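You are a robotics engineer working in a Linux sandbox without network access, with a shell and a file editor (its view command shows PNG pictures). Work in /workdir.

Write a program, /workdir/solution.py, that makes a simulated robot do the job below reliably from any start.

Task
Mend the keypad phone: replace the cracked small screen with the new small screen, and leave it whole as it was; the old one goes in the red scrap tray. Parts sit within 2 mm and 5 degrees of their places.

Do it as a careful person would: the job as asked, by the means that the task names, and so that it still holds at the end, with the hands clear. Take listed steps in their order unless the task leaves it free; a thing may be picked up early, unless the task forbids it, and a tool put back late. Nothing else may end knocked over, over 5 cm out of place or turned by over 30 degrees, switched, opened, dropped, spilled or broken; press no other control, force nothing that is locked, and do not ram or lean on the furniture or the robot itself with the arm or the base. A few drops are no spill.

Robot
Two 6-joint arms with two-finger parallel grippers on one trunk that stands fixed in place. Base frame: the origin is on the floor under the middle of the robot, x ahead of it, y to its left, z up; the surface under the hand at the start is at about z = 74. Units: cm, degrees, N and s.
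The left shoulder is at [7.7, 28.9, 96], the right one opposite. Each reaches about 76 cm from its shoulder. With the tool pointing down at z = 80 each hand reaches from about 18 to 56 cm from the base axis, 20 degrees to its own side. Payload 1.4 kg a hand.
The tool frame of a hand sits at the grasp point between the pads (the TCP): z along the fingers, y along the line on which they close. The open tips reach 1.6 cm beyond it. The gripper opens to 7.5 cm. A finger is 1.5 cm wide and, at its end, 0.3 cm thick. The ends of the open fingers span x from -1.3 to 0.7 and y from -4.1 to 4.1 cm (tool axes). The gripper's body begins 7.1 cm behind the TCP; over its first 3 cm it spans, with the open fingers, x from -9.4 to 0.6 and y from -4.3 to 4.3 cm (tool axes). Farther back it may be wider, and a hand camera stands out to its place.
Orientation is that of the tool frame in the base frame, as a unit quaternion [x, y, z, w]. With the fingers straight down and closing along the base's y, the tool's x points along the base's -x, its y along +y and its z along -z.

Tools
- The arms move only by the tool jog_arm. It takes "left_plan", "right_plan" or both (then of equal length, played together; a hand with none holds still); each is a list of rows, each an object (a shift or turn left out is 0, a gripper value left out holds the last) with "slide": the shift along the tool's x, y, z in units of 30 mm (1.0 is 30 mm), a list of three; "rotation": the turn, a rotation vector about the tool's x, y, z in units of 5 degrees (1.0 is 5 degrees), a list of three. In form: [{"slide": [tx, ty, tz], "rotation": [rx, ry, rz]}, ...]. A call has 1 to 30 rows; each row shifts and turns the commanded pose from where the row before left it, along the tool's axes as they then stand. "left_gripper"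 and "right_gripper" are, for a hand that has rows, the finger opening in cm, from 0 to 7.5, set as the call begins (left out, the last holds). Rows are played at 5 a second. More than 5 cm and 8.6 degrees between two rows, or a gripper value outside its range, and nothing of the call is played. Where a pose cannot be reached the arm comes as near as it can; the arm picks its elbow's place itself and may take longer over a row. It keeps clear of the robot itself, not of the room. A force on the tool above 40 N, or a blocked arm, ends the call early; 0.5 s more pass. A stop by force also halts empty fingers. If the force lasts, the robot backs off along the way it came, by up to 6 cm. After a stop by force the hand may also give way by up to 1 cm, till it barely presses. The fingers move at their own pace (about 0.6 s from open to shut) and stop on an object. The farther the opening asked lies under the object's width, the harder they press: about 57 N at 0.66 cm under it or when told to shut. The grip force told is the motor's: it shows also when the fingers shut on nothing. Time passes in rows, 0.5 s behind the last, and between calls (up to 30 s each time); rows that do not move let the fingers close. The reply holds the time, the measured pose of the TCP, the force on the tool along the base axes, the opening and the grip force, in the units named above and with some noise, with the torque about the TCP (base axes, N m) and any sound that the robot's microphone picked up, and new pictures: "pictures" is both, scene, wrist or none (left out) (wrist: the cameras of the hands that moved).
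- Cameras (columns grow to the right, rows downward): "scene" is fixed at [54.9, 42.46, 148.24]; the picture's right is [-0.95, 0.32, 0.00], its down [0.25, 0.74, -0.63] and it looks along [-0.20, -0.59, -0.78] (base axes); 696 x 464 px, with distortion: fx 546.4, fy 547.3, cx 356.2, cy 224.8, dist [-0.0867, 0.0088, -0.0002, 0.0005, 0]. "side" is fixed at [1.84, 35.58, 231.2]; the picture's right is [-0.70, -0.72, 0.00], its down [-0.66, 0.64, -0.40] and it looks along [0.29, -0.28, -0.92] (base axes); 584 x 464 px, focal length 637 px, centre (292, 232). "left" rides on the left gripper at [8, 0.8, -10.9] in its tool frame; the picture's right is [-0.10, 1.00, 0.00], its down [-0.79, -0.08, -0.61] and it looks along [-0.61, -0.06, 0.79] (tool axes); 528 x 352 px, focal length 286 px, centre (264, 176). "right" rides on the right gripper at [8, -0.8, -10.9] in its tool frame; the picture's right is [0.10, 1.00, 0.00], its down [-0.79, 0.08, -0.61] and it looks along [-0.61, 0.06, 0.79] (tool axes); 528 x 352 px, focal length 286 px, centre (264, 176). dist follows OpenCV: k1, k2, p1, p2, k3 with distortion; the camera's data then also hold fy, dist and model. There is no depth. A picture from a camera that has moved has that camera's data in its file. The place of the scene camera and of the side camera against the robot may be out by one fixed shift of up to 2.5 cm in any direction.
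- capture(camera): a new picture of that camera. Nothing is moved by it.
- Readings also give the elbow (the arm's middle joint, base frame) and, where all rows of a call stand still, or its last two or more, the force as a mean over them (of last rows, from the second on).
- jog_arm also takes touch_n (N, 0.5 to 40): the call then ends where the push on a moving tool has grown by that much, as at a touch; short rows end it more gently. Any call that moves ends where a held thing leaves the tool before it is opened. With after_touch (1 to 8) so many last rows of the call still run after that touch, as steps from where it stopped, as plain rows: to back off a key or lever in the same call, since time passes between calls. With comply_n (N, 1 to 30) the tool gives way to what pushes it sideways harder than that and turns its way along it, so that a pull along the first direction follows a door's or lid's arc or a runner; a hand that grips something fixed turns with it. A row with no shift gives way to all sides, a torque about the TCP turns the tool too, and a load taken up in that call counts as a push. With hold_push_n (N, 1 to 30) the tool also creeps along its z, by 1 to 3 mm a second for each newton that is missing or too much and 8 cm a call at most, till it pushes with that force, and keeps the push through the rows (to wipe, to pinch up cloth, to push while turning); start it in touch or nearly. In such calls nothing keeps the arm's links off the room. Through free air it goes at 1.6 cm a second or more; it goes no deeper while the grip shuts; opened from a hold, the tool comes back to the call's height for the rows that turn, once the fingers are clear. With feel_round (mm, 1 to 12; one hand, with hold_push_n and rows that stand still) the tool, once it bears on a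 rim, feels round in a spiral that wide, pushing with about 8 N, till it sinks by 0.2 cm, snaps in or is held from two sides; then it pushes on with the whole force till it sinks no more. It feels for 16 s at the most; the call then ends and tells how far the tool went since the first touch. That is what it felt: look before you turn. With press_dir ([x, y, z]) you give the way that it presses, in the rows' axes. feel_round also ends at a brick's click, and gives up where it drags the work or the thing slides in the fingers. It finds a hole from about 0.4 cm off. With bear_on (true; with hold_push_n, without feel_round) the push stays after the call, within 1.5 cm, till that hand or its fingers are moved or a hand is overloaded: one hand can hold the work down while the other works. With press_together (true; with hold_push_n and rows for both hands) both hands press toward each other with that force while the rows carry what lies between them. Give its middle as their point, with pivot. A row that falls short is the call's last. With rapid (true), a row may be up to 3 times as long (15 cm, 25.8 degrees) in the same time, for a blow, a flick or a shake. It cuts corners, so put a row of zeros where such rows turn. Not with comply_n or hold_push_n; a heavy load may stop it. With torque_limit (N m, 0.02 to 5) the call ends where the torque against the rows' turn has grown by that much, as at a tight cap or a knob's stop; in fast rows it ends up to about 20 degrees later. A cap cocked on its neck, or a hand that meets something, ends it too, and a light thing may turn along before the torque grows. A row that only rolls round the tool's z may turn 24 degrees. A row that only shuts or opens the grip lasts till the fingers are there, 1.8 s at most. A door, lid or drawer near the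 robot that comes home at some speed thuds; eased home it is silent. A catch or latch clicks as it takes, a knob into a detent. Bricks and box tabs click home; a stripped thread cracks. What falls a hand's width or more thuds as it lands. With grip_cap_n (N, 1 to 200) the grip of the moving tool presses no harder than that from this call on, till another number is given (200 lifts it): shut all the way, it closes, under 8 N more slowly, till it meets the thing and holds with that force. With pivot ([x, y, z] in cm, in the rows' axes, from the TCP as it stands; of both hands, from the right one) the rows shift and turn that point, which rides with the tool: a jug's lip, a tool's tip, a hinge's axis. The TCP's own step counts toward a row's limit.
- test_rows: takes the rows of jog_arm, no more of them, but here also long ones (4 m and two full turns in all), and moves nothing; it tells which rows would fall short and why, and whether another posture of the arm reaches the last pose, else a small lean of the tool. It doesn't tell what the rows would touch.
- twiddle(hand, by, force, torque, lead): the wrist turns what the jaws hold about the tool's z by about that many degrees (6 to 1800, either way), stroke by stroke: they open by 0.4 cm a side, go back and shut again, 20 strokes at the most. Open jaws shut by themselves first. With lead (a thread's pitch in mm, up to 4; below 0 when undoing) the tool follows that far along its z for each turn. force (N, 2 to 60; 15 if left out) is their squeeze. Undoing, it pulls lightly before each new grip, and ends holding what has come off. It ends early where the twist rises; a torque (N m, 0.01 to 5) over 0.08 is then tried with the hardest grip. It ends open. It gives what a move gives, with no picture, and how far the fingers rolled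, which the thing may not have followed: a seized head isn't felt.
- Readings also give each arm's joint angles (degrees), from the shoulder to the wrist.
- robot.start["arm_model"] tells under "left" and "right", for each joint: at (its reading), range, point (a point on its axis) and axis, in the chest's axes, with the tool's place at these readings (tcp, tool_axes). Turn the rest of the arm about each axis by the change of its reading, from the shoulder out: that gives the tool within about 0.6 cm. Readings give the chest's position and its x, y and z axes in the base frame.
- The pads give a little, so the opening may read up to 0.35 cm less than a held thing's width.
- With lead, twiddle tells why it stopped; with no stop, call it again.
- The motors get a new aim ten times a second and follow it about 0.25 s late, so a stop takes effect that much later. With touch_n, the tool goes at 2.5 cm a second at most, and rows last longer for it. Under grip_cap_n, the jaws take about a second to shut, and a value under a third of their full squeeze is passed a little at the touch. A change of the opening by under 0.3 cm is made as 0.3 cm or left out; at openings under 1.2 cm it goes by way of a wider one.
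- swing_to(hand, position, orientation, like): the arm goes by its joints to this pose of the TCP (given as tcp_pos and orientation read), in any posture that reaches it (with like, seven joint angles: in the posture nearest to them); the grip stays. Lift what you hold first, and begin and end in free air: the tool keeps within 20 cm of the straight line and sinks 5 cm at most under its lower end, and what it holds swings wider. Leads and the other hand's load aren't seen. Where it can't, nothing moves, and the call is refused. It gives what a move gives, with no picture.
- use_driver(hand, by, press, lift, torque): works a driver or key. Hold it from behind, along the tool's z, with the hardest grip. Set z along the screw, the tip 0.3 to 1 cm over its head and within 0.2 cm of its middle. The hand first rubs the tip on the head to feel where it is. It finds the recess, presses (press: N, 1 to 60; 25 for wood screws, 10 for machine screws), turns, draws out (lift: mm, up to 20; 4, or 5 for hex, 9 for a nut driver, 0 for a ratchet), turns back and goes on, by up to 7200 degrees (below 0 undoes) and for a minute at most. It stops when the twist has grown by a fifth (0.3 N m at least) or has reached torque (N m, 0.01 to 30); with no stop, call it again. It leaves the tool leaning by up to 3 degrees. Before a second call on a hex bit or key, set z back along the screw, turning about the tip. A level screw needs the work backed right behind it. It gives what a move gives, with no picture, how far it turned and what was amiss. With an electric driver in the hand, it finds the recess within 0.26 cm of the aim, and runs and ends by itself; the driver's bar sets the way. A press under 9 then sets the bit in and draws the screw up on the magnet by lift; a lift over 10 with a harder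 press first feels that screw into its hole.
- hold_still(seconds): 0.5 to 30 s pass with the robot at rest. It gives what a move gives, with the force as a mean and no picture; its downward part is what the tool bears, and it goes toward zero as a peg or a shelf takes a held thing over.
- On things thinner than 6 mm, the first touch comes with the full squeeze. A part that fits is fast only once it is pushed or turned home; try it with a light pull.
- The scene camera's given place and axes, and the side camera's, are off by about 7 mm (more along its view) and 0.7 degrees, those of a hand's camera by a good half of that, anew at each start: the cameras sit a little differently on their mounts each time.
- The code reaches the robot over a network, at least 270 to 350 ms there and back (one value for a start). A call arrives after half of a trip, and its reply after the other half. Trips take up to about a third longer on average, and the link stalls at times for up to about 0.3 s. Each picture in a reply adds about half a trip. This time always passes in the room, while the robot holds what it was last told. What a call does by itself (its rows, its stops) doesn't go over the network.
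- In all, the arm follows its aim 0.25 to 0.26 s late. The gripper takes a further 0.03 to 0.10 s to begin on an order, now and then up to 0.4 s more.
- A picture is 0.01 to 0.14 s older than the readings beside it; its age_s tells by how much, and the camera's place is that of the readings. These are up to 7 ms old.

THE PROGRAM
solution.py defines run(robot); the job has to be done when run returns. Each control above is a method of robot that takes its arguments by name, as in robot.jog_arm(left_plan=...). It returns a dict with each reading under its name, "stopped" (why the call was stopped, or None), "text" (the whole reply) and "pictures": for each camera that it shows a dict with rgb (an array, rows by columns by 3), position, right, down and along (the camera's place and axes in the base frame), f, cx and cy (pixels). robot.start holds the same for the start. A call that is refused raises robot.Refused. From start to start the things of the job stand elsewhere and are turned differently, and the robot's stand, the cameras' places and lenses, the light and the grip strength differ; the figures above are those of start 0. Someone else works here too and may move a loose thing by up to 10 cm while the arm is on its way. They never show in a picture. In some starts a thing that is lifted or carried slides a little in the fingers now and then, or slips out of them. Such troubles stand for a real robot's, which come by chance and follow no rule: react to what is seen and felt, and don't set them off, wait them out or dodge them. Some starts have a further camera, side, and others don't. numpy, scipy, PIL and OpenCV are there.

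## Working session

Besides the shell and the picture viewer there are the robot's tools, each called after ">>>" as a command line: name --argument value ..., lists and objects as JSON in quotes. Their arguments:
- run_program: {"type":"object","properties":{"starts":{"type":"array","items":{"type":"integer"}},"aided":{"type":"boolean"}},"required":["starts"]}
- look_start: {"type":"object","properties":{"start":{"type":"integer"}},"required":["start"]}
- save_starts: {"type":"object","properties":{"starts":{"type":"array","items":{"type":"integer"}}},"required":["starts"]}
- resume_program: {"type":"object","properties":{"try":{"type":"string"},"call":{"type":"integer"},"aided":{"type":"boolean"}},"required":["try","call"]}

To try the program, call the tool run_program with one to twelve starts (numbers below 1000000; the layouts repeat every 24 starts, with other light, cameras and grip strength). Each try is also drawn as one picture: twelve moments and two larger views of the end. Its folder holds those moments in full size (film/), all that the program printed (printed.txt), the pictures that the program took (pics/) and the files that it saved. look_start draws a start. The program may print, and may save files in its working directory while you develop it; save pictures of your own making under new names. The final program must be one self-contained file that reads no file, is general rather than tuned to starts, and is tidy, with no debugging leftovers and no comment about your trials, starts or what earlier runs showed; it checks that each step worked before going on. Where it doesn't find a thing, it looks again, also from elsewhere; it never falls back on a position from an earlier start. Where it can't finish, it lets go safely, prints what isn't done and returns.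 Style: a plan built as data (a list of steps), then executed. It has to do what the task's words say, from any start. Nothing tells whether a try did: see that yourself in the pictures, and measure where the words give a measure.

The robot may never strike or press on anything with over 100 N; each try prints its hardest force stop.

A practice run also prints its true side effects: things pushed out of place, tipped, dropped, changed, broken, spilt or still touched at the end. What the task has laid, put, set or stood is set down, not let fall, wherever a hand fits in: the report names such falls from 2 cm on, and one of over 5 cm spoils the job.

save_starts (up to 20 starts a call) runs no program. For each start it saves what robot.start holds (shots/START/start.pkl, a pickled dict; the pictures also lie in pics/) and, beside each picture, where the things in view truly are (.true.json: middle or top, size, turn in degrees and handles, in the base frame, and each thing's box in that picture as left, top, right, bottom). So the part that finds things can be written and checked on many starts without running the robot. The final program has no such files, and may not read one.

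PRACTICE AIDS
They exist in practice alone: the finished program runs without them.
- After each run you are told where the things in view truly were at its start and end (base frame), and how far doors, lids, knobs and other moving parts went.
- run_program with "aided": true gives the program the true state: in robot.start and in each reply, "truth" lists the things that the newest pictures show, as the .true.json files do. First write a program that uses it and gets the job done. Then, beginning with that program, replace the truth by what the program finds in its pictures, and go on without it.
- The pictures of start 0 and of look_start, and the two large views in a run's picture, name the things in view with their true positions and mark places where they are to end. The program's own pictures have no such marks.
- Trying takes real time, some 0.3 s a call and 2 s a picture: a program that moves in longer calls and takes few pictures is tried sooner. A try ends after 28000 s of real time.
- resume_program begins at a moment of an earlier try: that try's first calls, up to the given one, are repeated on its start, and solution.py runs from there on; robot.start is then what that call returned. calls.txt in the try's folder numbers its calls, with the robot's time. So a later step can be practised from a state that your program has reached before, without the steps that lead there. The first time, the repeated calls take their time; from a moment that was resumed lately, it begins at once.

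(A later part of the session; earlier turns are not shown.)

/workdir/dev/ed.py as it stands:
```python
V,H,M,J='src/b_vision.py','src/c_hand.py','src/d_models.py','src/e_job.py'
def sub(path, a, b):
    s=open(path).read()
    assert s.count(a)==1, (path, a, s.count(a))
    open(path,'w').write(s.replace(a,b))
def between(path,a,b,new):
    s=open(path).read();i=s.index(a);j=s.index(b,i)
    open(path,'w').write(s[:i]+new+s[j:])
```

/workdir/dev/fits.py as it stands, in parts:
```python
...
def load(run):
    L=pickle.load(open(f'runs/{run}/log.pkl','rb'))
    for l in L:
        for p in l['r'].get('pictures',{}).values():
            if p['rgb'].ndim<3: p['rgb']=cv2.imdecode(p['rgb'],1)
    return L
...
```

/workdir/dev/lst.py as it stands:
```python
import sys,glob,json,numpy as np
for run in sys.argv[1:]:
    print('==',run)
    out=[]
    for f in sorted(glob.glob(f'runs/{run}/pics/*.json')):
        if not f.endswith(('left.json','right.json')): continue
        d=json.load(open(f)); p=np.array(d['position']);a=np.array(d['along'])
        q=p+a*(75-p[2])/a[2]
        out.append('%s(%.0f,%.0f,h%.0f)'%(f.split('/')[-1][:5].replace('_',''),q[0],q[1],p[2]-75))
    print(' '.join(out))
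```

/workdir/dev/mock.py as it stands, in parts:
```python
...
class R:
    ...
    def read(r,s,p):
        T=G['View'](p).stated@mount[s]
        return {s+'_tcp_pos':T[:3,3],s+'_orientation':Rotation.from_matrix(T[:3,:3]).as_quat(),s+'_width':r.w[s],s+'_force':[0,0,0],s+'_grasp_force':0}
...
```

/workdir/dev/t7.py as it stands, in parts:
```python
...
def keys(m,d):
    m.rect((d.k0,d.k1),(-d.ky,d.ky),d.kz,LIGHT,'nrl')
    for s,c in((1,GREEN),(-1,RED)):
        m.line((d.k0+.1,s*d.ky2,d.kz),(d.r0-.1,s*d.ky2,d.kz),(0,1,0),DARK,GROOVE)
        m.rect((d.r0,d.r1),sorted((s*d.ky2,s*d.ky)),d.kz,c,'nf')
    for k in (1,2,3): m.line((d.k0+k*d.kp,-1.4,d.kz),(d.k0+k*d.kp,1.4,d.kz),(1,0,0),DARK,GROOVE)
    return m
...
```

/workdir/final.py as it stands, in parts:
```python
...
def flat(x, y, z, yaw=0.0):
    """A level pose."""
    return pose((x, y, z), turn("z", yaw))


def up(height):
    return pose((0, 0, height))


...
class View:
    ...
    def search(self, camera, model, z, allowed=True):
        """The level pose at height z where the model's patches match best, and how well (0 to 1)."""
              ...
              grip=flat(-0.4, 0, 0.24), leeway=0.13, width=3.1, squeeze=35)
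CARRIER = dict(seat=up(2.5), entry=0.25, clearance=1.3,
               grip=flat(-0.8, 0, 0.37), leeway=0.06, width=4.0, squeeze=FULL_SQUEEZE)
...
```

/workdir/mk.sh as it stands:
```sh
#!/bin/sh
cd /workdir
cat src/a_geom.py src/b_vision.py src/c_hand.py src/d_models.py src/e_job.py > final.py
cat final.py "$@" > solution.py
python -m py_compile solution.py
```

```bash
cd /workdir && python - <<'E'
import glob,re,collections,numpy as np
np.set_printoptions(precision=2,suppress=True,linewidth=170)
D=collections.defaultdict(list)
for f in sorted(glob.glob('runs/0[23]*/trace.txt')):
    if f.split('/')[1][:3] in('023',): continue
    L=open(f).read().split('\n'); i=0
    while i<len(L):
        m=re.search(r'== insert (\w+) (.*)',L[i]); i+=1
        if not m: continue
        seq=[];seat=None
        while i<len(L) and '==' not in L[i]:
            mm=re.search(r'see phone .* '+m[2]+r' \[(.*?)\] F \[(.*?)\]',L[i])
            if mm: seq.append(np.r_[np.array(mm[1].split(),float),eval(mm[2])[2]])
            mm=re.search(r'see '+m[2]+r' .* seat \[(.*?)\]',L[i])
            if mm: seat=np.array(mm[1].split(),float)
            i+=1
        if seat is not None and len(seq)>2: D[m[2]].append((f.split('/')[1],m[1],np.array(seq),seat))
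for k,v in D.items():
    entry={'new screen':.15,'carrier':.25,'cover':.4}[k]
    rows=[]
    for r,h,s,seat in v:
        j=next(j for j in range(3,len(s)) if s[j,2]<entry+0.03 or j==len(s)-1)
        rows.append(np.r_[s[j-1,:3],s[j,:3],s[-1,:3],seat[:3],seat[4],len(s)-j])
    rows=np.array(rows)
    print(k,len(v)); print(' hover, first press, last press, released, pitch, n'); print(' mean',rows.mean(0)); print(' sd  ',rows.std(0)); print(' min ',rows.min(0)); print(' max ',rows.max(0))
    if k=='carrier':
        for (r,h,_,_),x in sorted(zip(v,rows),key=lambda t:t[1][3]): print(r[-8:],h[0],x)
E
```

```text
new screen 42
 hover, first press, last press, released, pitch, n
 mean [-0.02 -0.    0.41  0.03 -0.    0.04  0.04 -0.    0.01  0.04 -0.   -0.01 -0.03  1.95]
 sd   [0.05 0.04 0.1  0.05 0.04 0.06 0.03 0.02 0.02 0.03 0.02 0.02 0.14 1.96]
 min  [-0.15 -0.06  0.15 -0.17 -0.17 -0.02 -0.02 -0.03 -0.03 -0.02 -0.03 -0.06 -0.44  1.  ]
 max  [0.09 0.08 0.56 0.11 0.09 0.17 0.1  0.03 0.06 0.13 0.03 0.03 0.22 9.  ]
carrier 42
 hover, first press, last press, released, pitch, n
 mean [-0.01 -0.02  0.5   0.03 -0.01  0.07  0.03 -0.01  0.05 -0.01 -0.01 -0.01 -0.    1.43]
 sd   [0.04 0.05 0.07 0.04 0.03 0.06 0.03 0.02 0.04 0.03 0.02 0.03 0.21 1.2 ]
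 min  [-0.06 -0.2   0.32 -0.03 -0.07 -0.03 -0.03 -0.05 -0.03 -0.06 -0.04 -0.07 -0.55  1.  ]
 max  [0.06 0.07 0.73 0.18 0.05 0.21 0.09 0.05 0.12 0.05 0.03 0.07 0.3  8.  ]
start189 l [-0.02  0.01  0.54 -0.03 -0.03  0.07 -0.03 -0.03  0.07 -0.03  0.02 -0.03  0.29  1.  ]
_start59 r [ 0.06 -0.    0.47 -0.02  0.01  0.04 -0.02  0.01  0.04 -0.02 -0.   -0.01 -0.02  1.  ]
start202 l [-0.03 -0.03  0.62 -0.02 -0.03  0.01 -0.02 -0.03  0.01 -0.06 -0.03 -0.01 -0.01  1.  ]
start204 l [-0.01 -0.02  0.47 -0.02 -0.04  0.02 -0.02 -0.04  0.02 -0.06  0.    0.02  0.26  1.  ]
_start48 r [-0.03  0.01  0.45 -0.    0.01  0.08 -0.    0.01  0.08 -0.01  0.01 -0.03  0.14  1.  ]
start123 r [-0.04  0.03  0.48  0.    0.04  0.01  0.    0.04  0.01  0.01  0.03 -0.03  0.19  1.  ]
start201 l [-0.03 -0.    0.38  0.   -0.04  0.08  0.   -0.04  0.08 -0.03 -0.02  0.01  0.28  1.  ]
start203 r [ 0.   -0.05  0.47 -0.   -0.01  0.01 -0.   -0.01  0.01 -0.01 -0.02 -0.04 -0.09  1.  ]
start208 l [ 0.01  0.01  0.63 -0.   -0.02  0.08 -0.   -0.02  0.08 -0.05 -0.02  0.02  0.13  1.  ]
start231 l [-0.04 -0.02  0.32 -0.   -0.03  0.04 -0.   -0.03  0.04 -0.06 -0.01  0.02  0.12  1.  ]
_start50 r [-0.05 -0.03  0.49  0.01  0.01  0.04  0.01  0.01  0.04 -0.01  0.03  0.01  0.18  1.  ]
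start118 r [ 0.03  0.04  0.45  0.01  0.    0.03  0.01  0.    0.03 -0.02  0.03 -0.01  0.05  1.  ]
start206 l [-0.05 -0.01  0.45  0.01 -0.04  0.    0.01 -0.04  0.   -0.01 -0.04 -0.02  0.23  1.  ]
start207 l [-0.02 -0.01  0.47  0.01 -0.01  0.05  0.01 -0.01  0.05 -0.01 -0.02 -0.03 -0.18  1.  ]
_start60 l [-0.    0.06  0.55  0.02 -0.07  0.13  0.05 -0.03  0.06  0.04 -0.03  0.03 -0.47  2.  ]
_start72 r [-0.04 -0.02  0.61  0.02  0.02  0.02  0.02  0.02  0.02  0.01  0.03 -0.02  0.3   1.  ]
start105 l [ 0.04 -0.2   0.55  0.02 -0.06  0.14  0.02 -0.05  0.1  -0.04 -0.02  0.01  0.12  2.  ]
start177 l [-0.02 -0.05  0.52  0.02 -0.03  0.11  0.02 -0.03  0.11 -0.04 -0.03  0.07 -0.13  1.  ]
start200 r [-0.03  0.01  0.41  0.02  0.03  0.14  0.01  0.02  0.1  -0.03  0.01  0.05 -0.37  2.  ]
start210 r [ 0.04  0.    0.51  0.02  0.02  0.15  0.    0.01  0.06  0.05  0.   -0.04 -0.11  2.  ]
_start57 l [ 0.02 -0.02  0.45  0.03 -0.01 -0.01  0.03 -0.01 -0.01  0.03 -0.01 -0.02  0.15  1.  ]
_start58 l [-0.06 -0.02  0.44  0.03  0.   -0.    0.03  0.   -0.    0.03 -0.01 -0.03 -0.02  1.  ]
_start61 r [ 0.02  0.03  0.51  0.03  0.01  0.07  0.03  0.01  0.07 -0.03  0.01  0.06 -0.36  1.  ]
_start62 l [-0.04 -0.    0.64  0.03 -0.02 -0.01  0.03 -0.02 -0.01 -0.01 -0.02 -0.01 -0.08  1.  ]
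start116 r [-0.05  0.07  0.47  0.03  0.01  0.08  0.03  0.01  0.08 -0.04 -0.   -0.01 -0.24  1.  ]
start235 l [ 0.01 -0.05  0.48  0.03 -0.03 -0.02  0.03 -0.03 -0.02  0.03 -0.03 -0.04 -0.08  1.  ]
_start56 r [-0.06  0.01  0.73  0.04  0.01 -0.03  0.04  0.01 -0.03  0.03  0.   -0.04 -0.05  1.  ]
start211 l [-0.04 -0.03  0.49  0.04 -0.01  0.    0.04 -0.01  0.    0.03 -0.01 -0.04 -0.05  1.  ]
start228 l [ 0.05 -0.05  0.48  0.04 -0.04  0.1   0.04 -0.04  0.1  -0.02  0.01 -0.03 -0.16  1.  ]
_start63 l [ 0.02 -0.05  0.54  0.05 -0.05  0.13  0.06 -0.04  0.11  0.01 -0.03  0.07 -0.55  2.  ]
start110 l [ 0.04 -0.1   0.57  0.05  0.   -0.03  0.05  0.   -0.03  0.05  0.01 -0.07 -0.21  1.  ]
start137 l [-0.05 -0.    0.5   0.05  0.01  0.08  0.05  0.01  0.08  0.02 -0.01 -0.03  0.21  1.  ]
start150 l [-0.01 -0.07  0.55  0.05 -0.02  0.04  0.05 -0.02  0.04 -0.02 -0.02 -0.03  0.07  1.  ]
start209 l [ 0.02  0.02  0.43  0.05  0.01  0.    0.05  0.01  0.    0.02 -0.   -0.03 -0.11  1.  ]
_start44 r [ 0.05 -0.01  0.49  0.07  0.    0.09  0.07  0.    0.09 -0.01 -0.03 -0.02  0.05  1.  ]
_start55 l [-0.01 -0.06  0.51  0.08  0.01  0.08  0.08  0.01  0.08  0.01  0.02  0.04 -0.13  1.  ]
start104 r [ 0.05  0.04  0.53  0.08  0.05  0.12  0.08  0.05  0.12  0.01 -0.03 -0.04  0.22  1.  ]
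start144 r [-0.05  0.01  0.52  0.08  0.01  0.1   0.08  0.01  0.1  -0.03 -0.04 -0.02  0.11  1.  ]
_start68 r [-0.01  0.    0.55  0.09  0.05  0.17  0.06  0.03  0.1   0.01  0.01 -0.02  0.19  4.  ]
start221 l [-0.05 -0.01  0.39  0.09 -0.04  0.16  0.09 -0.04  0.12  0.   -0.01 -0.02  0.08  2.  ]
_start64 l [-0.05 -0.08  0.51  0.12 -0.06  0.21  0.03  0.01  0.08 -0.05 -0.03 -0.    0.17  3.  ]
start205 r [-0.04 -0.08  0.52  0.18  0.03  0.21 -0.03  0.04  0.01 -0.01  0.03 -0.04 -0.13  8.  ]
cover 42
 hover, first press, last press, released, pitch, n
 mean [-0.01 -0.    0.67  0.02 -0.    0.11  0.03  0.    0.11  0.03 -0.    0.1  -0.02  1.07]
 sd   [0.05 0.05 0.09 0.03 0.02 0.05 0.02 0.02 0.01 0.03 0.02 0.02 0.16 0.46]
 min  [-0.12 -0.18  0.42 -0.15 -0.06  0.06 -0.03 -0.05  0.06 -0.05 -0.06  0.04 -0.34  1.  ]
 max  [0.14 0.07 0.8  0.06 0.04 0.4  0.06 0.04 0.14 0.07 0.03 0.18 0.39 4.  ]
```

```bash
cd /workdir && python - <<'E'
exec(open('dev/ed.py').read())
sub(J,'CARRIER = dict(seat=up(2.5),','CARRIER = dict(seat=flat(-0.03, 0, 2.5),')
E
./mk.sh dev/spy.py
```

```text
(no output)
```

>>> run_program --starts '[236,237,238,239,240,241,242,243,244,245,246,247]'

```text
start 236: the program ran to its end; ended at 344 s after 215 calls; force stops 0; side effects: none; picture: runs/037_start236/film.png
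truly, at the start (base frame, cm): new small screen middle [43.9, 15.8, 75.3], turned -73.0 degrees; steel carrier middle [51.0, -6.0, 76.9], turned -90.0 degrees; keypad middle [48.4, -6.0, 77.4], turned -90.0 degrees; keypad phone body middle [51.0, -6.0, 76.3], turned -90.0 degrees; blue phone cover middle [51.0, -6.0, 77.0], turned -90.0 degrees; cracked small screen middle [53.6, -6.0, 76.8], turned -90.0 degrees; red scrap tray top [48.6, -31.1, 74.4], turned -62.0 degrees; blue parts tray middle [43.9, 15.8, 74.5], turned -73.0 degrees; phone clamp middle [51.0, -6.0, 75.2], turned -90.0 degrees; red scrap tray middle [48.6, -31.1, 74.5], turned -62.0 degrees
truly, at the end (base frame, cm): new small screen middle [52.2, -6.6, 76.8], turned -90.0 degrees; steel carrier middle [49.7, -6.7, 76.9], turned -90.0 degrees; keypad middle [47.1, -6.6, 77.4], turned -90.0 degrees; keypad phone body middle [49.6, -6.6, 76.3], turned -90.0 degrees; blue phone cover middle [49.6, -6.6, 77.0], turned -90.0 degrees; cracked small screen middle [48.7, -31.1, 74.6], turned -90.0 degrees; red scrap tray top [48.6, -31.1, 74.4], turned -62.0 degrees; blue parts tray middle [43.9, 15.8, 74.5], turned -73.0 degrees; red scrap tray middle [48.6, -31.1, 74.5], turned -62.0 degrees; phone clamp middle [49.6, -6.6, 75.2], turned -90.0 degrees
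take the cover off: the cover is not where it was
fit the new screen: the new screen is not where it was
The phone is mended.

start 237: the program ran to its end; ended at 335 s after 215 calls; force stops 0; side effects: none; picture: runs/037_start237/film.png
truly, at the start (base frame, cm): new small screen middle [47.5, 23.8, 75.3], turned -72.0 degrees; steel carrier middle [51.0, 4.0, 76.9], turned -90.0 degrees; keypad middle [48.4, 4.0, 77.4], turned -90.0 degrees; keypad phone body middle [51.0, 4.0, 76.3], turned -90.0 degrees; blue phone cover middle [51.0, 4.0, 77.0], turned -90.0 degrees; cracked small screen middle [53.6, 4.0, 76.8], turned -90.0 degrees; red scrap tray top [51.9, -21.3, 74.4], turned -76.0 degrees; blue parts tray middle [47.5, 23.8, 74.5], turned -72.0 degrees; red scrap tray middle [51.9, -21.3, 74.5], turned -76.0 degrees; phone clamp middle [51.0, 4.0, 75.2], turned -90.0 degrees
truly, at the end (base frame, cm): new small screen middle [53.6, 4.0, 76.8], turned -90.0 degrees; steel carrier middle [51.0, 4.0, 76.9], turned -90.0 degrees; keypad middle [48.4, 4.0, 77.4], turned -90.0 degrees; keypad phone body middle [51.0, 4.0, 76.3], turned -90.0 degrees; blue phone cover middle [51.0, 4.0, 77.0], turned -90.0 degrees; cracked small screen middle [52.1, -21.5, 74.6], turned -80.0 degrees; red scrap tray top [51.9, -21.3, 74.4], turned -76.0 degrees; blue parts tray middle [47.5, 23.8, 74.5], turned -72.0 degrees; red scrap tray middle [51.9, -21.3, 74.5], turned -76.0 degrees; phone clamp middle [51.0, 4.0, 75.2], turned -90.0 degrees
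The phone is mended.

start 238: the program ran to its end; ended at 324 s after 217 calls; force stops 0; side effects: none; picture: runs/037_start238/film.png
truly, at the start (base frame, cm): new small screen middle [50.6, 20.0, 75.3], turned -123.0 degrees; steel carrier middle [51.0, -6.0, 76.9], turned -90.0 degrees; keypad middle [48.4, -6.0, 77.4], turned -90.0 degrees; keypad phone body middle [51.0, -6.0, 76.3], turned -90.0 degrees; blue phone cover middle [51.0, -6.0, 77.0], turned -90.0 degrees; cracked small screen middle [53.6, -6.0, 76.8], turned -90.0 degrees; red scrap tray top [52.0, -25.3, 74.4], turned -91.0 degrees; red scrap tray middle [52.0, -25.3, 74.5], turned -91.0 degrees; phone clamp middle [51.0, -6.0, 75.2], turned -90.0 degrees; blue parts tray middle [50.6, 20.0, 74.5], turned -123.0 degrees
truly, at the end (base frame, cm): new small screen middle [53.6, -6.0, 76.8], turned -90.0 degrees; steel carrier middle [51.0, -6.0, 76.9], turned -90.0 degrees; keypad middle [48.4, -6.0, 77.4], turned -90.0 degrees; keypad phone body middle [51.0, -6.0, 76.3], turned -90.0 degrees; blue phone cover middle [51.0, -6.0, 77.0], turned -90.0 degrees; cracked small screen middle [52.3, -25.4, 74.6], turned -85.0 degrees; red scrap tray top [52.0, -25.3, 74.4], turned -91.0 degrees; red scrap tray middle [52.0, -25.3, 74.5], turned -91.0 degrees; blue parts tray middle [50.6, 20.0, 74.5], turned -123.0 degrees; phone clamp middle [51.0, -6.0, 75.2], turned -90.0 degrees
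The phone is mended.

start 239: the program ran to its end; ended at 330 s after 207 calls; force stops 0; side effects: none; picture: runs/037_start239/film.png
truly, at the start (base frame, cm): new small screen middle [48.8, 19.7, 75.3], turned -64.0 degrees; steel carrier middle [51.0, 4.0, 76.9], turned -90.0 degrees; keypad middle [48.4, 4.0, 77.4], turned -90.0 degrees; keypad phone body middle [51.0, 4.0, 76.3], turned -90.0 degrees; blue phone cover middle [51.0, 4.0, 77.0], turned -90.0 degrees; cracked small screen middle [53.6, 4.0, 76.8], turned -90.0 degrees; red scrap tray top [48.9, -16.8, 74.4], turned -118.0 degrees; red scrap tray middle [48.9, -16.8, 74.5], turned -118.0 degrees; blue parts tray middle [48.8, 19.7, 74.5], turned -64.0 degrees; phone clamp middle [51.0, 4.0, 75.2], turned -90.0 degrees
truly, at the end (base frame, cm): new small screen middle [53.6, 4.0, 76.8], turned -90.0 degrees; steel carrier middle [51.0, 4.0, 76.9], turned -90.0 degrees; keypad middle [48.4, 4.0, 77.4], turned -90.0 degrees; keypad phone body middle [51.0, 4.0, 76.3], turned -90.0 degrees; blue phone cover middle [26.1, 14.4, 74.5], turned -90.0 degrees; cracked small screen middle [48.9, -16.9, 74.6], turned -76.0 degrees; red scrap tray top [48.9, -16.8, 74.4], turned -118.0 degrees; blue parts tray middle [48.8, 19.7, 74.5], turned -64.0 degrees; red scrap tray middle [48.9, -16.8, 74.5], turned -118.0 degrees; phone clamp middle [51.0, 4.0, 75.2], turned -90.0 degrees
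put the cover back: the cover is not where it was
put the cover back: the left hand was stopped: out of reach
put the cover back: the left hand was stopped: out of reach
put the cover back: the left hand was stopped: out of reach
put the cover back: the left hand was stopped: out of reach
put the cover back: the left hand was stopped: out of reach
put the cover back: the left hand was stopped: out of reach
put the cover back: the left hand was stopped: out of reach
Not done: put the cover back; press the cover home; see that the cracked screen is still in the scrap tray

start 240: the program ran to its end; ended at 308 s after 220 calls; force stops 0; side effects: none; picture: runs/037_start240/film.png
truly, at the start (base frame, cm): new small screen middle [45.9, 14.4, 75.3], turned -119.0 degrees; keypad middle [48.4, -6.0, 77.4], turned -90.0 degrees; keypad phone body middle [51.0, -6.0, 76.3], turned -90.0 degrees; blue phone cover middle [51.0, -6.0, 77.0], turned -90.0 degrees; cracked small screen middle [53.6, -6.0, 76.8], turned -90.0 degrees; red scrap tray top [51.7, -27.1, 74.4], turned -114.0 degrees; red scrap tray middle [51.7, -27.1, 74.5], turned -114.0 degrees; phone clamp middle [51.0, -6.0, 75.2], turned -90.0 degrees; blue parts tray middle [45.9, 14.4, 74.5], turned -119.0 degrees
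truly, at the end (base frame, cm): new small screen middle [53.6, -6.0, 76.8], turned -90.0 degrees; steel carrier middle [51.0, -6.0, 76.9], turned -90.0 degrees; keypad middle [48.4, -6.0, 77.4], turned -90.0 degrees; keypad phone body middle [51.0, -6.0, 76.3], turned -90.0 degrees; blue phone cover middle [51.0, -6.0, 77.0], turned -90.0 degrees; cracked small screen middle [51.7, -27.3, 74.6], turned -86.0 degrees; red scrap tray top [51.7, -27.1, 74.4], turned -114.0 degrees; blue parts tray middle [45.9, 14.4, 74.5], turned -119.0 degrees; red scrap tray middle [51.7, -27.1, 74.5], turned -114.0 degrees; phone clamp middle [51.0, -6.0, 75.2], turned -90.0 degrees
The phone is mended.

start 241: the program ran to its end; ended at 397 s after 257 calls; force stops 0; side effects: none; picture: runs/037_start241/film.png
truly, at the start (base frame, cm): new small screen middle [45.0, 26.5, 75.3], turned -54.0 degrees; steel carrier middle [51.0, 4.0, 76.9], turned -90.0 degrees; keypad middle [48.4, 4.0, 77.4], turned -90.0 degrees; keypad phone body middle [51.0, 4.0, 76.3], turned -90.0 degrees; blue phone cover middle [51.0, 4.0, 77.0], turned -90.0 degrees; cracked small screen middle [53.6, 4.0, 76.8], turned -90.0 degrees; red scrap tray top [49.3, -20.8, 74.4], turned -79.0 degrees; blue parts tray middle [45.0, 26.5, 74.5], turned -54.0 degrees; phone clamp middle [51.0, 4.0, 75.2], turned -90.0 degrees; red scrap tray middle [49.3, -20.8, 74.5], turned -79.0 degrees; keypad phone leaflet middle [74.5, 10.6, 87.3], turned -87.0 degrees
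truly, at the end (base frame, cm): new small screen middle [53.6, 4.0, 76.8], turned -90.0 degrees; steel carrier middle [51.0, 4.0, 76.9], turned -90.0 degrees; keypad middle [48.4, 4.0, 77.4], turned -90.0 degrees; keypad phone body middle [51.0, 4.0, 76.3], turned -90.0 degrees; blue phone cover middle [51.0, 4.0, 77.0], turned -90.0 degrees; cracked small screen middle [49.4, -21.0, 74.6], turned -78.0 degrees; red scrap tray top [49.3, -20.8, 74.4], turned -79.0 degrees; blue parts tray middle [45.0, 26.5, 74.5], turned -54.0 degrees; red scrap tray middle [49.3, -20.8, 74.5], turned -79.0 degrees; phone clamp middle [51.0, 4.0, 75.2], turned -90.0 degrees
put the cracked screen in the scrap tray: the cracked screen is not where it was
The phone is mended.

start 242: the program ran to its end; ended at 417 s after 294 calls; force stops 0; side effects: none; picture: runs/037_start242/film.png
truly, at the start (base frame, cm): new small screen middle [48.9, 16.2, 75.3], turned -94.0 degrees; steel carrier middle [51.0, -6.0, 76.9], turned -90.0 degrees; keypad middle [48.4, -6.0, 77.4], turned -90.0 degrees; keypad phone body middle [51.0, -6.0, 76.3], turned -90.0 degrees; blue phone cover middle [51.0, -6.0, 77.0], turned -90.0 degrees; cracked small screen middle [53.6, -6.0, 76.8], turned -90.0 degrees; red scrap tray top [50.2, -19.8, 74.4], turned -78.0 degrees; red scrap tray middle [50.2, -19.8, 74.5], turned -78.0 degrees; phone clamp middle [51.0, -6.0, 75.2], turned -90.0 degrees; blue parts tray middle [48.9, 16.2, 74.5], turned -94.0 degrees
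truly, at the end (base frame, cm): new small screen middle [53.6, -6.0, 76.8], turned -90.0 degrees; steel carrier middle [51.0, -6.0, 76.9], turned -90.0 degrees; keypad middle [48.4, -6.0, 77.4], turned -90.0 degrees; keypad phone body middle [51.0, -6.0, 76.3], turned -90.0 degrees; blue phone cover middle [51.0, -6.0, 77.0], turned -90.0 degrees; cracked small screen middle [50.4, -20.0, 74.6], turned -77.0 degrees; red scrap tray top [50.2, -19.8, 74.4], turned -78.0 degrees; red scrap tray middle [50.2, -19.8, 74.5], turned -78.0 degrees; blue parts tray middle [48.9, 16.2, 74.5], turned -94.0 degrees; phone clamp middle [51.0, -6.0, 75.2], turned -90.0 degrees
fit the new screen: the new screen is not where it was
The phone is mended.

start 243: the program ran to its end; ended at 369 s after 234 calls; force stops 0; side effects: none; picture: runs/037_start243/film.png
truly, at the start (base frame, cm): new small screen middle [50.0, 12.0, 75.3], turned -100.0 degrees; steel carrier middle [51.0, -6.0, 76.9], turned -90.0 degrees; keypad middle [48.4, -6.0, 77.4], turned -90.0 degrees; keypad phone body middle [51.0, -6.0, 76.3], turned -90.0 degrees; blue phone cover middle [51.0, -6.0, 77.0], turned -90.0 degrees; cracked small screen middle [53.6, -6.0, 76.8], turned -90.0 degrees; red scrap tray top [55.5, -26.9, 74.4], turned -91.0 degrees; blue parts tray middle [50.0, 12.0, 74.5], turned -100.0 degrees; phone clamp middle [51.0, -6.0, 75.2], turned -90.0 degrees; red scrap tray middle [55.5, -26.9, 74.5], turned -91.0 degrees
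truly, at the end (base frame, cm): new small screen middle [53.6, -6.0, 76.8], turned -90.0 degrees; steel carrier middle [51.0, -6.0, 76.9], turned -90.0 degrees; keypad middle [48.4, -6.0, 77.4], turned -90.0 degrees; keypad phone body middle [51.0, -6.0, 76.3], turned -90.0 degrees; blue phone cover middle [51.0, -6.0, 77.0], turned -90.0 degrees; cracked small screen middle [55.7, -27.0, 74.6], turned -86.0 degrees; red scrap tray top [55.5, -26.9, 74.4], turned -91.0 degrees; blue parts tray middle [50.0, 12.0, 74.5], turned -100.0 degrees; red scrap tray middle [55.5, -26.9, 74.5], turned -91.0 degrees; phone clamp middle [51.0, -6.0, 75.2], turned -90.0 degrees
fit the new screen: the new screen is not where it was
The phone is mended.

start 244: the program ran to its end; ended at 321 s after 213 calls; force stops 0; side effects: none; picture: runs/037_start244/film.png
truly, at the start (base frame, cm): new small screen middle [46.1, 28.3, 75.3], turned -105.0 degrees; steel carrier middle [51.0, 9.0, 76.9], turned -90.0 degrees; keypad middle [48.4, 9.0, 77.4], turned -90.0 degrees; keypad phone body middle [51.0, 9.0, 76.3], turned -90.0 degrees; blue phone cover middle [51.0, 9.0, 77.0], turned -90.0 degrees; cracked small screen middle [53.6, 9.0, 76.8], turned -90.0 degrees; red scrap tray top [52.9, -7.7, 74.4], turned -94.0 degrees; blue parts tray middle [46.1, 28.3, 74.5], turned -105.0 degrees; phone clamp middle [51.0, 9.0, 75.2], turned -90.0 degrees; red scrap tray middle [52.9, -7.7, 74.5], turned -94.0 degrees; keypad phone leaflet middle [76.2, 15.1, 87.3], turned -87.0 degrees
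truly, at the end (base frame, cm): new small screen middle [53.6, 9.0, 76.8], turned -90.0 degrees; steel carrier middle [51.0, 9.0, 76.9], turned -90.0 degrees; keypad middle [48.4, 9.0, 77.4], turned -90.0 degrees; keypad phone body middle [51.0, 9.0, 76.3], turned -90.0 degrees; blue phone cover middle [51.0, 9.0, 77.0], turned -90.0 degrees; cracked small screen middle [53.0, -7.6, 74.6], turned -66.0 degrees; red scrap tray top [52.9, -7.6, 74.4], turned -94.0 degrees; blue parts tray middle [46.1, 28.3, 74.5], turned -105.0 degrees; phone clamp middle [51.0, 9.0, 75.2], turned -90.0 degrees; red scrap tray middle [52.9, -7.6, 74.5], turned -94.0 degrees
The phone is mended.

start 245: the program ran to its end; ended at 343 s after 220 calls; force stops 0; side effects: none; picture: runs/037_start245/film.png
truly, at the start (base frame, cm): new small screen middle [48.8, 18.1, 75.3], turned -85.0 degrees; steel carrier middle [51.0, 4.0, 76.9], turned -90.0 degrees; keypad middle [48.4, 4.0, 77.4], turned -90.0 degrees; keypad phone body middle [51.0, 4.0, 76.3], turned -90.0 degrees; blue phone cover middle [51.0, 4.0, 77.0], turned -90.0 degrees; cracked small screen middle [53.6, 4.0, 76.8], turned -90.0 degrees; red scrap tray top [53.1, -16.7, 74.4], turned -80.0 degrees; blue parts tray middle [48.8, 18.1, 74.5], turned -85.0 degrees; phone clamp middle [51.0, 4.0, 75.2], turned -90.0 degrees; red scrap tray middle [53.1, -16.7, 74.5], turned -80.0 degrees
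truly, at the end (base frame, cm): new small screen middle [53.6, 4.0, 76.8], turned -90.0 degrees; steel carrier middle [51.0, 4.0, 76.9], turned -90.0 degrees; keypad middle [48.4, 4.0, 77.4], turned -90.0 degrees; keypad phone body middle [51.0, 4.0, 76.3], turned -90.0 degrees; blue phone cover middle [51.0, 4.0, 77.0], turned -90.0 degrees; cracked small screen middle [53.5, -17.0, 74.6], turned -75.0 degrees; red scrap tray top [53.2, -16.9, 74.4], turned -80.0 degrees; blue parts tray middle [48.8, 18.1, 74.5], turned -85.0 degrees; red scrap tray middle [53.2, -16.9, 74.5], turned -80.0 degrees; phone clamp middle [51.0, 4.0, 75.2], turned -90.0 degrees
The phone is mended.

start 246: the program ran to its end; ended at 336 s after 225 calls; force stops 0; side effects: none; picture: runs/037_start246/film.png
truly, at the start (base frame, cm): new small screen middle [49.3, 38.7, 75.3], turned -103.0 degrees; steel carrier middle [51.0, 14.0, 76.9], turned -90.0 degrees; keypad middle [48.4, 14.0, 77.4], turned -90.0 degrees; keypad phone body middle [51.0, 14.0, 76.3], turned -90.0 degrees; blue phone cover middle [51.0, 14.0, 77.0], turned -90.0 degrees; cracked small screen middle [53.6, 14.0, 76.8], turned -90.0 degrees; red scrap tray top [52.6, -8.9, 74.4], turned -114.0 degrees; phone clamp middle [51.0, 14.0, 75.2], turned -90.0 degrees; blue parts tray middle [49.3, 38.7, 74.5], turned -103.0 degrees; red scrap tray middle [52.6, -8.9, 74.5], turned -114.0 degrees; keypad phone leaflet middle [77.2, 18.5, 87.3], turned -83.0 degrees
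truly, at the end (base frame, cm): new small screen middle [53.6, 14.0, 76.8], turned -90.0 degrees; steel carrier middle [51.0, 14.0, 76.9], turned -90.0 degrees; keypad middle [48.4, 14.0, 77.4], turned -90.0 degrees; keypad phone body middle [51.0, 14.0, 76.3], turned -90.0 degrees; blue phone cover middle [51.0, 14.0, 77.0], turned -90.0 degrees; cracked small screen middle [52.6, -9.1, 74.6], turned -64.0 degrees; red scrap tray top [52.6, -8.9, 74.4], turned -114.0 degrees; blue parts tray middle [49.3, 38.7, 74.5], turned -103.0 degrees; phone clamp middle [51.0, 14.0, 75.2], turned -90.0 degrees; red scrap tray middle [52.6, -8.9, 74.5], turned -114.0 degrees
The phone is mended.

start 247: the program ran to its end; ended at 318 s after 217 calls; force stops 0; side effects: none; picture: runs/037_start247/film.png
truly, at the start (base frame, cm): new small screen middle [55.1, 19.2, 75.3], turned -103.0 degrees; steel carrier middle [51.0, 4.0, 76.9], turned -90.0 degrees; keypad middle [48.4, 4.0, 77.4], turned -90.0 degrees; keypad phone body middle [51.0, 4.0, 76.3], turned -90.0 degrees; blue phone cover middle [51.0, 4.0, 77.0], turned -90.0 degrees; cracked small screen middle [53.6, 4.0, 76.8], turned -90.0 degrees; red scrap tray top [50.2, -18.0, 74.4], turned -62.0 degrees; red scrap tray middle [50.2, -18.0, 74.5], turned -62.0 degrees; blue parts tray middle [55.1, 19.2, 74.5], turned -103.0 degrees; phone clamp middle [51.0, 4.0, 75.2], turned -90.0 degrees; keypad phone leaflet middle [74.9, 9.1, 87.3], turned -90.0 degrees
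truly, at the end (base frame, cm): new small screen middle [53.6, 4.0, 76.8], turned -90.0 degrees; steel carrier middle [51.0, 4.0, 76.9], turned -90.0 degrees; keypad middle [48.4, 4.0, 77.4], turned -90.0 degrees; keypad phone body middle [51.0, 4.0, 76.3], turned -90.0 degrees; blue phone cover middle [51.0, 4.0, 77.0], turned -90.0 degrees; cracked small screen middle [50.2, -18.2, 74.6], turned -77.0 degrees; red scrap tray top [50.2, -18.0, 74.4], turned -62.0 degrees; red scrap tray middle [50.2, -18.0, 74.5], turned -62.0 degrees; blue parts tray middle [55.1, 19.1, 74.5], turned -103.0 degrees; phone clamp middle [51.0, 4.0, 75.2], turned -90.0 degrees
The phone is mended.
```

```bash
cd /workdir && echo == 239; awk '/pick .* cover/{n++} n>=2' runs/037_start239/trace.txt | cut -c1-200 | head -50; echo == 236; sed -n 22,70p runs/037_start236/trace.txt | cut -c1-190
```

```text
== 239
#183 == pick left cover 
#185 see cover 0.00 tip [-0.   -0.04  3.71  0.19  0.01 -0.16] at [36.18 13.85 73.97 -0.   -0.    0.09] 
#185 !!TROUBLE the cover is not where it was
#185 == find cover left
#187 spot left cover [47.5  22.75 74.   24.  ]
#189 spot left cover [ 45.   19.   75.2 -66. ]
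#189 see cover 0.33 tip [-4.33  0.29  7.5  -0.13  0.01 54.85] at [ 45.   19.   75.2   0.    0.  -66. ] 
#189 identify cover False need 0.8
#189 spot left cover [ 45.   19.   75.2 -66. ]
#191 spot left cover [47.5  22.75 74.   24.  ]
#191 see cover 0.24 tip [ -9.22   2.65  13.91  -0.21   0.22 -40.35] at [47.5  22.75 74.    0.    0.   24.  ] 
#191 identify cover False need 0.8
#191 spot left cover [47.5  22.75 74.   24.  ]
#193 spot left cover [ 45.25  18.5   75.2  -66.  ]
#193 see cover 0.31 tip [-8.03 -4.   13.48  0.11  0.19 55.16] at [ 45.25  18.5   75.2    0.     0.   -66.  ] 
#193 identify cover False need 0.65
#195 spot left cover [32. 14. 74. -6.]
#197 spot left cover [27.   14.25 74.    0.  ]
#197 see cover 1.00 tip [  1.71   2.1    9.15   1.12   0.34 -31.45] at [27.06 14.1  73.86 -1.01  0.01 -1.31] 
#197   framed 0.73
#197 identify cover False need 0.8
#197 spot left cover [27.   14.25 74.    0.  ]
#198    TEXT ['left hand out of reach, approached as far as the arm can: row 3 (row 3: the arm would meet'] [0.6, -0.1, -0.5]
#198 !!TROUBLE the left hand was stopped: out of reach
#199 spot left cover [26.75 14.25 74.    0.  ]
#199 see cover 1.00 tip [ -2.66   3.7   11.42   0.95   0.06 -35.  ] at [27.09 14.03 73.84 -0.93 -0.22 -1.22] 
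#199   framed 0.99
#199 see cover 1.00 tip [ -2.67   3.8   11.35   0.4   -0.2  -34.97] at [26.98 14.22 73.76 -0.    0.   -1.34] 
#199 identify cover True need 0.8
#200    TEXT ['left hand out of reach, approached as far as the arm can: row 1 (row 1: the arm would meet'] [0.1, 0.6, -0.3]
#200 !!TROUBLE the left hand was stopped: out of reach
#201    TEXT ['left hand out of reach, approached as far as the arm can: row 1 (row 1: the arm would meet'] [0.4, 0.2, 0.5]
#201 !!TROUBLE the left hand was stopped: out of reach
#202    TEXT ['left hand out of reach, approached as far as the arm can: row 1 (row 1: the arm would meet'] [-0.6, -1.4, -0.7]
#202 !!TROUBLE the left hand was stopped: out of reach
#203    TEXT ['left hand out of reach, approached as far as the arm can: row 1 (row 1: the arm would meet'] [1.1, 0.8, -0.1]
#203 !!TROUBLE the left hand was stopped: out of reach
#204    TEXT ['left hand out of reach, approached as far as the arm can: row 1 (row 1: the arm would meet'] [0.0, -0.5, -0.1]
#204 !!TROUBLE the left hand was stopped: out of reach
#205    TEXT ['left hand out of reach, approached as far as the arm can: row 1 (row 1: the arm would meet'] [-0.2, -0.2, 0.4]
#205 !!TROUBLE the left hand was stopped: out of reach
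#206    TEXT ['left hand out of reach, approached as far as the arm can: row 1 (row 1: the arm would meet'] [0.6, 0.8, -0.7]
#206 !!TROUBLE the left hand was stopped: out of reach
#207    TEXT ['left hand out of reach, approached as far as the arm can: row 1 (row 1: the arm would meet'] [0.3, -0.4, -0.1]
#207 !!TROUBLE the left hand was stopped: out of reach
== 236
#14 == find scrap tray right
#16 spot right scrap tray [ 55.5  -28.75  74.    30.  ]
#18 spot right scrap tray [ 53.75 -29.75  74.    24.  ]
#18 see scrap tray 0.76  at [ 51.38 -31.08  73.94  -0.01  -0.01  26.41] 
#18   framed 0.47
#18 identify scrap tray False need 0.8
#18 spot right scrap tray [ 53.75 -29.75  74.    24.  ]
#20 spot right scrap tray [ 51.75 -31.    74.    24.  ]
#20 see scrap tray 1.00  at [ 50.03 -31.73  74.    -0.    -0.    25.99] 
#20   framed 0.61
#20 identify scrap tray False need 0.8
#20 spot right scrap tray [ 51.75 -31.    74.    24.  ]
#22 spot right scrap tray [ 49.5  -32.25  74.    24.  ]
#22 see scrap tray 0.96  at [ 49.04 -32.41  74.    -0.    -0.    25.59] 
#22   framed 0.74
#22 identify scrap tray True need 0.65
#24 free [ 36. -14.]
#24 == pick right cover 
#26 see phone 0.99  at [51.7  -6.85 74.14  0.11  0.04 -2.2 ] tip/cover [-0.11 -0.32  3.69] 
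#28 see phone 0.98  tip/cover [ 0.01 -0.28  1.22] 
#30 see phone 0.93  tip/cover [-0.08 -0.04 -0.09] 
#31    TEXT ['heard: pop'] [1.6, -0.1, -0.3]
#31 grip 4.72 40.5
#33 held cover 1.00  [ 0.1   0.01  0.37 -0.11 -0.42 -0.06] w 4.72 
#33 == set_down right cover 
#35 held cover 0.99  [ 0.1   0.01  0.37 -0.07 -0.42 -0.05] w 4.72 
#36    TEXT ['stopped in row 9 (right hand): the force on the tool changed by as much as was asked; the '] [0.1, -0.3, 0.4]
#37 held cover 0.99  [ 0.09  0.01  0.37 -0.04 -0.58 -0.03] w 4.72 
#38    TEXT ['stopped in row 4 (right hand): the force on the tool changed by as much as was asked; the '] [-0.1, -0.2, 1.0]
#39 held cover 0.96  [ 0.1   0.01  0.37 -0.02 -1.07 -0.05] w 4.72 
#40    TEXT ['stopped in row 5 (right hand): the force on the tool changed by as much as was asked; the '] [-0.8, -1.1, 0.3]
#41 held cover 0.98  [ 0.1   0.01  0.36 -0.01 -1.7  -0.07] w 4.72 
#46 see cover 0.15 tip [-0.22 -0.16  4.09 -0.12  1.44 -0.06] at [ 36.56 -13.79  74.     0.     0.    -0.15] 
#46 !!TROUBLE the cover is not where it was
#46 == find cover right
#48 spot right cover [ 35.5 -14.5  75.2   0. ]
#50 spot right cover [ 35.5 -14.5  75.2   0. ]
#50 see cover 1.00 tip [-3.42 -1.69 10.54 -4.4   6.78 29.06] at [ 36.56 -13.84  74.34   5.73  -5.13  -1.12] 
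#50   framed 1.00
#50 identify cover True need 0.8
#52 free [35.25 -6.5 ]
#52 == pick right carrier 
#54 see phone 0.85  at [50.37 -7.58 74.15  0.11  0.04 -2.82] tip/carrier [0.91 0.94 3.35] 
#56 see phone 0.82  tip/carrier [-0.06  0.14  1.07] 
#58 see phone 0.96  tip/carrier [0.02 0.17 0.3 ] 
#60 see phone 0.97  tip/carrier [-0.1  -0.07  0.04] 
#61 grip 3.96 57.6
#63 held carrier 0.93  [ 0.12  0.01 -0.02 -0.19  0.    0.11] w 3.96 
#63 == set_down right carrier 
```

View /workdir/runs/037_start239/film.png

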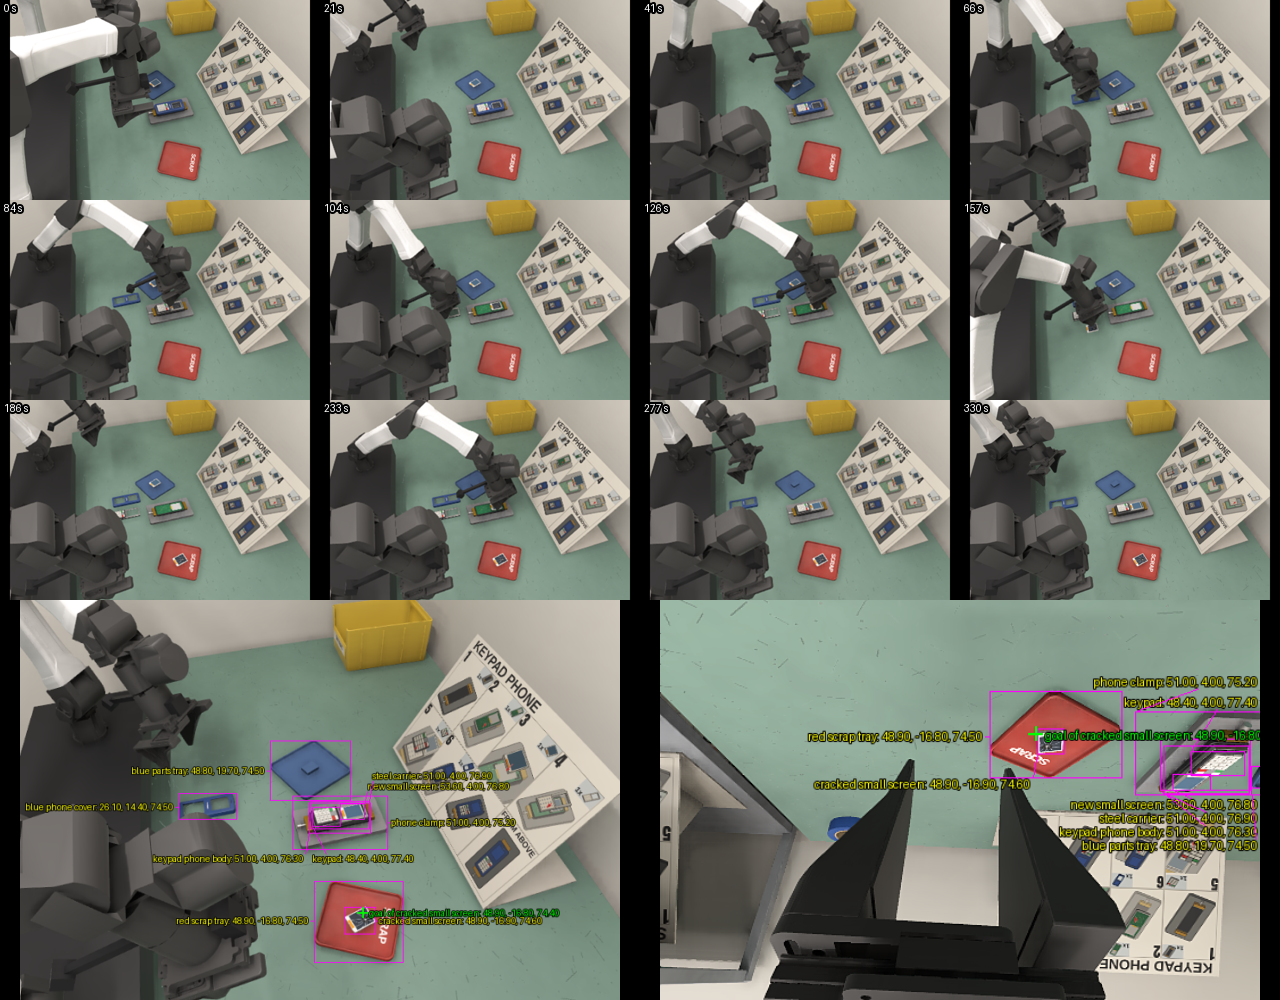

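```bash
cd /workdir && python - <<'E'
import pickle,numpy as np
np.set_printoptions(precision=2,suppress=True,linewidth=170)
L=pickle.load(open('runs/037_start239/log.pkl','rb'))
for i in (195,197,199,200):
    l=L[i]; r=l['r']
    print(i,l['call'],len(l['kw'].get('left_plan',[])),r['left_tcp_pos'],r['left_orientation'],r['left_joint angles'],r['left_elbow'],r['right_tcp_pos'])
    print('   ',[t for t in r['text'].split('\n') if not t.startswith(('left_','right_','chest','clock'))])
    print('   ',[np.round(x['slide'],2).tolist() for x in l['kw']['left_plan']][:5])
print(L[0]['r'].keys())
E
python dev/lst.py 037_start236 | cut -c1-700
```

```text
195 jog_arm 5 [27.74, 16.57, 84.92] [0.28, 0.941, -0.039, 0.188] [33.0, -6.0, 0.0, 142.0, 21.8, 91.8, -0.5] [5.4, 30.4, 122.32] [27.39, -28.57, 95.87]
    ["left joints allow a turn about the tool's z of: [110.0, -120.0]"]
    [[-0.02, -0.06, 0.31], [-0.06, -0.15, 0.81], [-0.08, -0.18, 1.0], [-0.07, -0.14, 0.81], [-0.03, -0.05, 0.31]]
197 jog_arm 5 [23.41, 18.23, 87.11] [0.308, 0.931, -0.045, 0.191] [35.6, -21.0, 0.0, 147.2, 31.2, 91.6, -1.3] [-0.09, 34.3, 120.7] [27.39, -28.57, 95.87]
    ["left hand out of reach, approached as far as the arm can: row 3 (row 3: the arm would meet the robot's body; short by 0.3 cm and 0.0 degrees)", "left joints allow a turn about the tool's z of: [130.0, -130.0]"]
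    [[0.18, -0.05, -0.21], [0.48, -0.14, -0.55], [0.59, -0.19, -0.68], [0.47, -0.17, -0.55], [0.18, -0.07, -0.21]]
199 jog_arm 8 [23.4, 18.23, 87.11] [0.308, 0.931, -0.045, 0.191] [35.6, -21.0, 0.0, 147.2, 31.2, 91.6, -1.3] [-0.09, 34.3, 120.7] [27.39, -28.57, 95.87]
    ["left hand out of reach, approached as far as the arm can: row 1 (row 1: the arm would meet the robot's body; short by 0.5 cm and 1.0 degrees)", "left joints allow a turn about the tool's z of: [130.0, -130.0]"]
    [[-0.01, 0.13, -0.11], [-0.03, 0.37, -0.31], [-0.07, 0.57, -0.45], [-0.15, 0.68, -0.5], [-0.22, 0.68, -0.47]]
200 jog_arm 8 [23.39, 18.24, 87.11] [0.308, 0.931, -0.045, 0.191] [35.6, -21.0, 0.0, 147.3, 31.2, 91.6, -1.3] [-0.09, 34.3, 120.7] [27.39, -28.57, 95.87]
    ["left hand out of reach, approached as far as the arm can: row 1 (row 1: the arm would meet the robot's body; short by 0.4 cm and 1.0 degrees)", "left joints allow a turn about the tool's z of: [130.0, -130.0]"]
    [[-0.01, 0.13, -0.11], [-0.03, 0.37, -0.31], [-0.07, 0.57, -0.45], [-0.15, 0.68, -0.5], [-0.22, 0.68, -0.47]]
dict_keys(['stopped', 'text', 'clock', 'left_tcp_pos', 'left_orientation', 'left_force', 'left_torque', 'left_width', 'left_grasp_force', 'left_joint angles', 'left_elbow', 'right_tcp_pos', 'right_orientation', 'right_force', 'right_torque', 'right_width', 'right_grasp_force', 'right_joint angles', 'right_elbow', "right joints allow a turn about the tool's z of", 'chest position', 'chest axes', 'pictures'])
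== 037_start236
000l(49,8,h32) 000r(48,-15,h36) 003l(69,2,h26) 006l(63,-17,h20) 009l(68,1,h27) 011l(55,11,h15) 015r(65,3,h20) 018r(64,2,h20) 020r(63,-4,h26) 023r(65,-26,h18) 025r(66,-27,h22) 028r(65,-28,h24) 030r(48,-5,h25) 033r(61,-7,h14) 035r(58,-7,h12) 038r(56,-7,h11) 042r(55,-7,h11) 044r(40,-13,h10) 047r(38,-14,h9) 049r(38,-14,h9) 051r(38,-13,h9) 057r(43,-13,h13) 060r(47,-6,h20) 063r(46,-7,h19) 066r(49,-5,h25) 068r(60,-6,h14) 071r(56,-7,h12) 073r(55,-7,h11) 075r(54,-8,h11) 079r(56,-8,h12) 081r(38,-6,h10) 084r(35,-7,h8) 090r(41,-7,h12) 093r(63,-8,h14) 095r(59,-7,h12) 097r(57,-7,h11) 101r(58,-7,h11) 103r(54,-31,h11) 106r(52,-31,h10) 108r(50,-31,h8) 114r(55,-31,h12) 118l(47,-14,h25) 120l(53,18,h12) 122l(49
```

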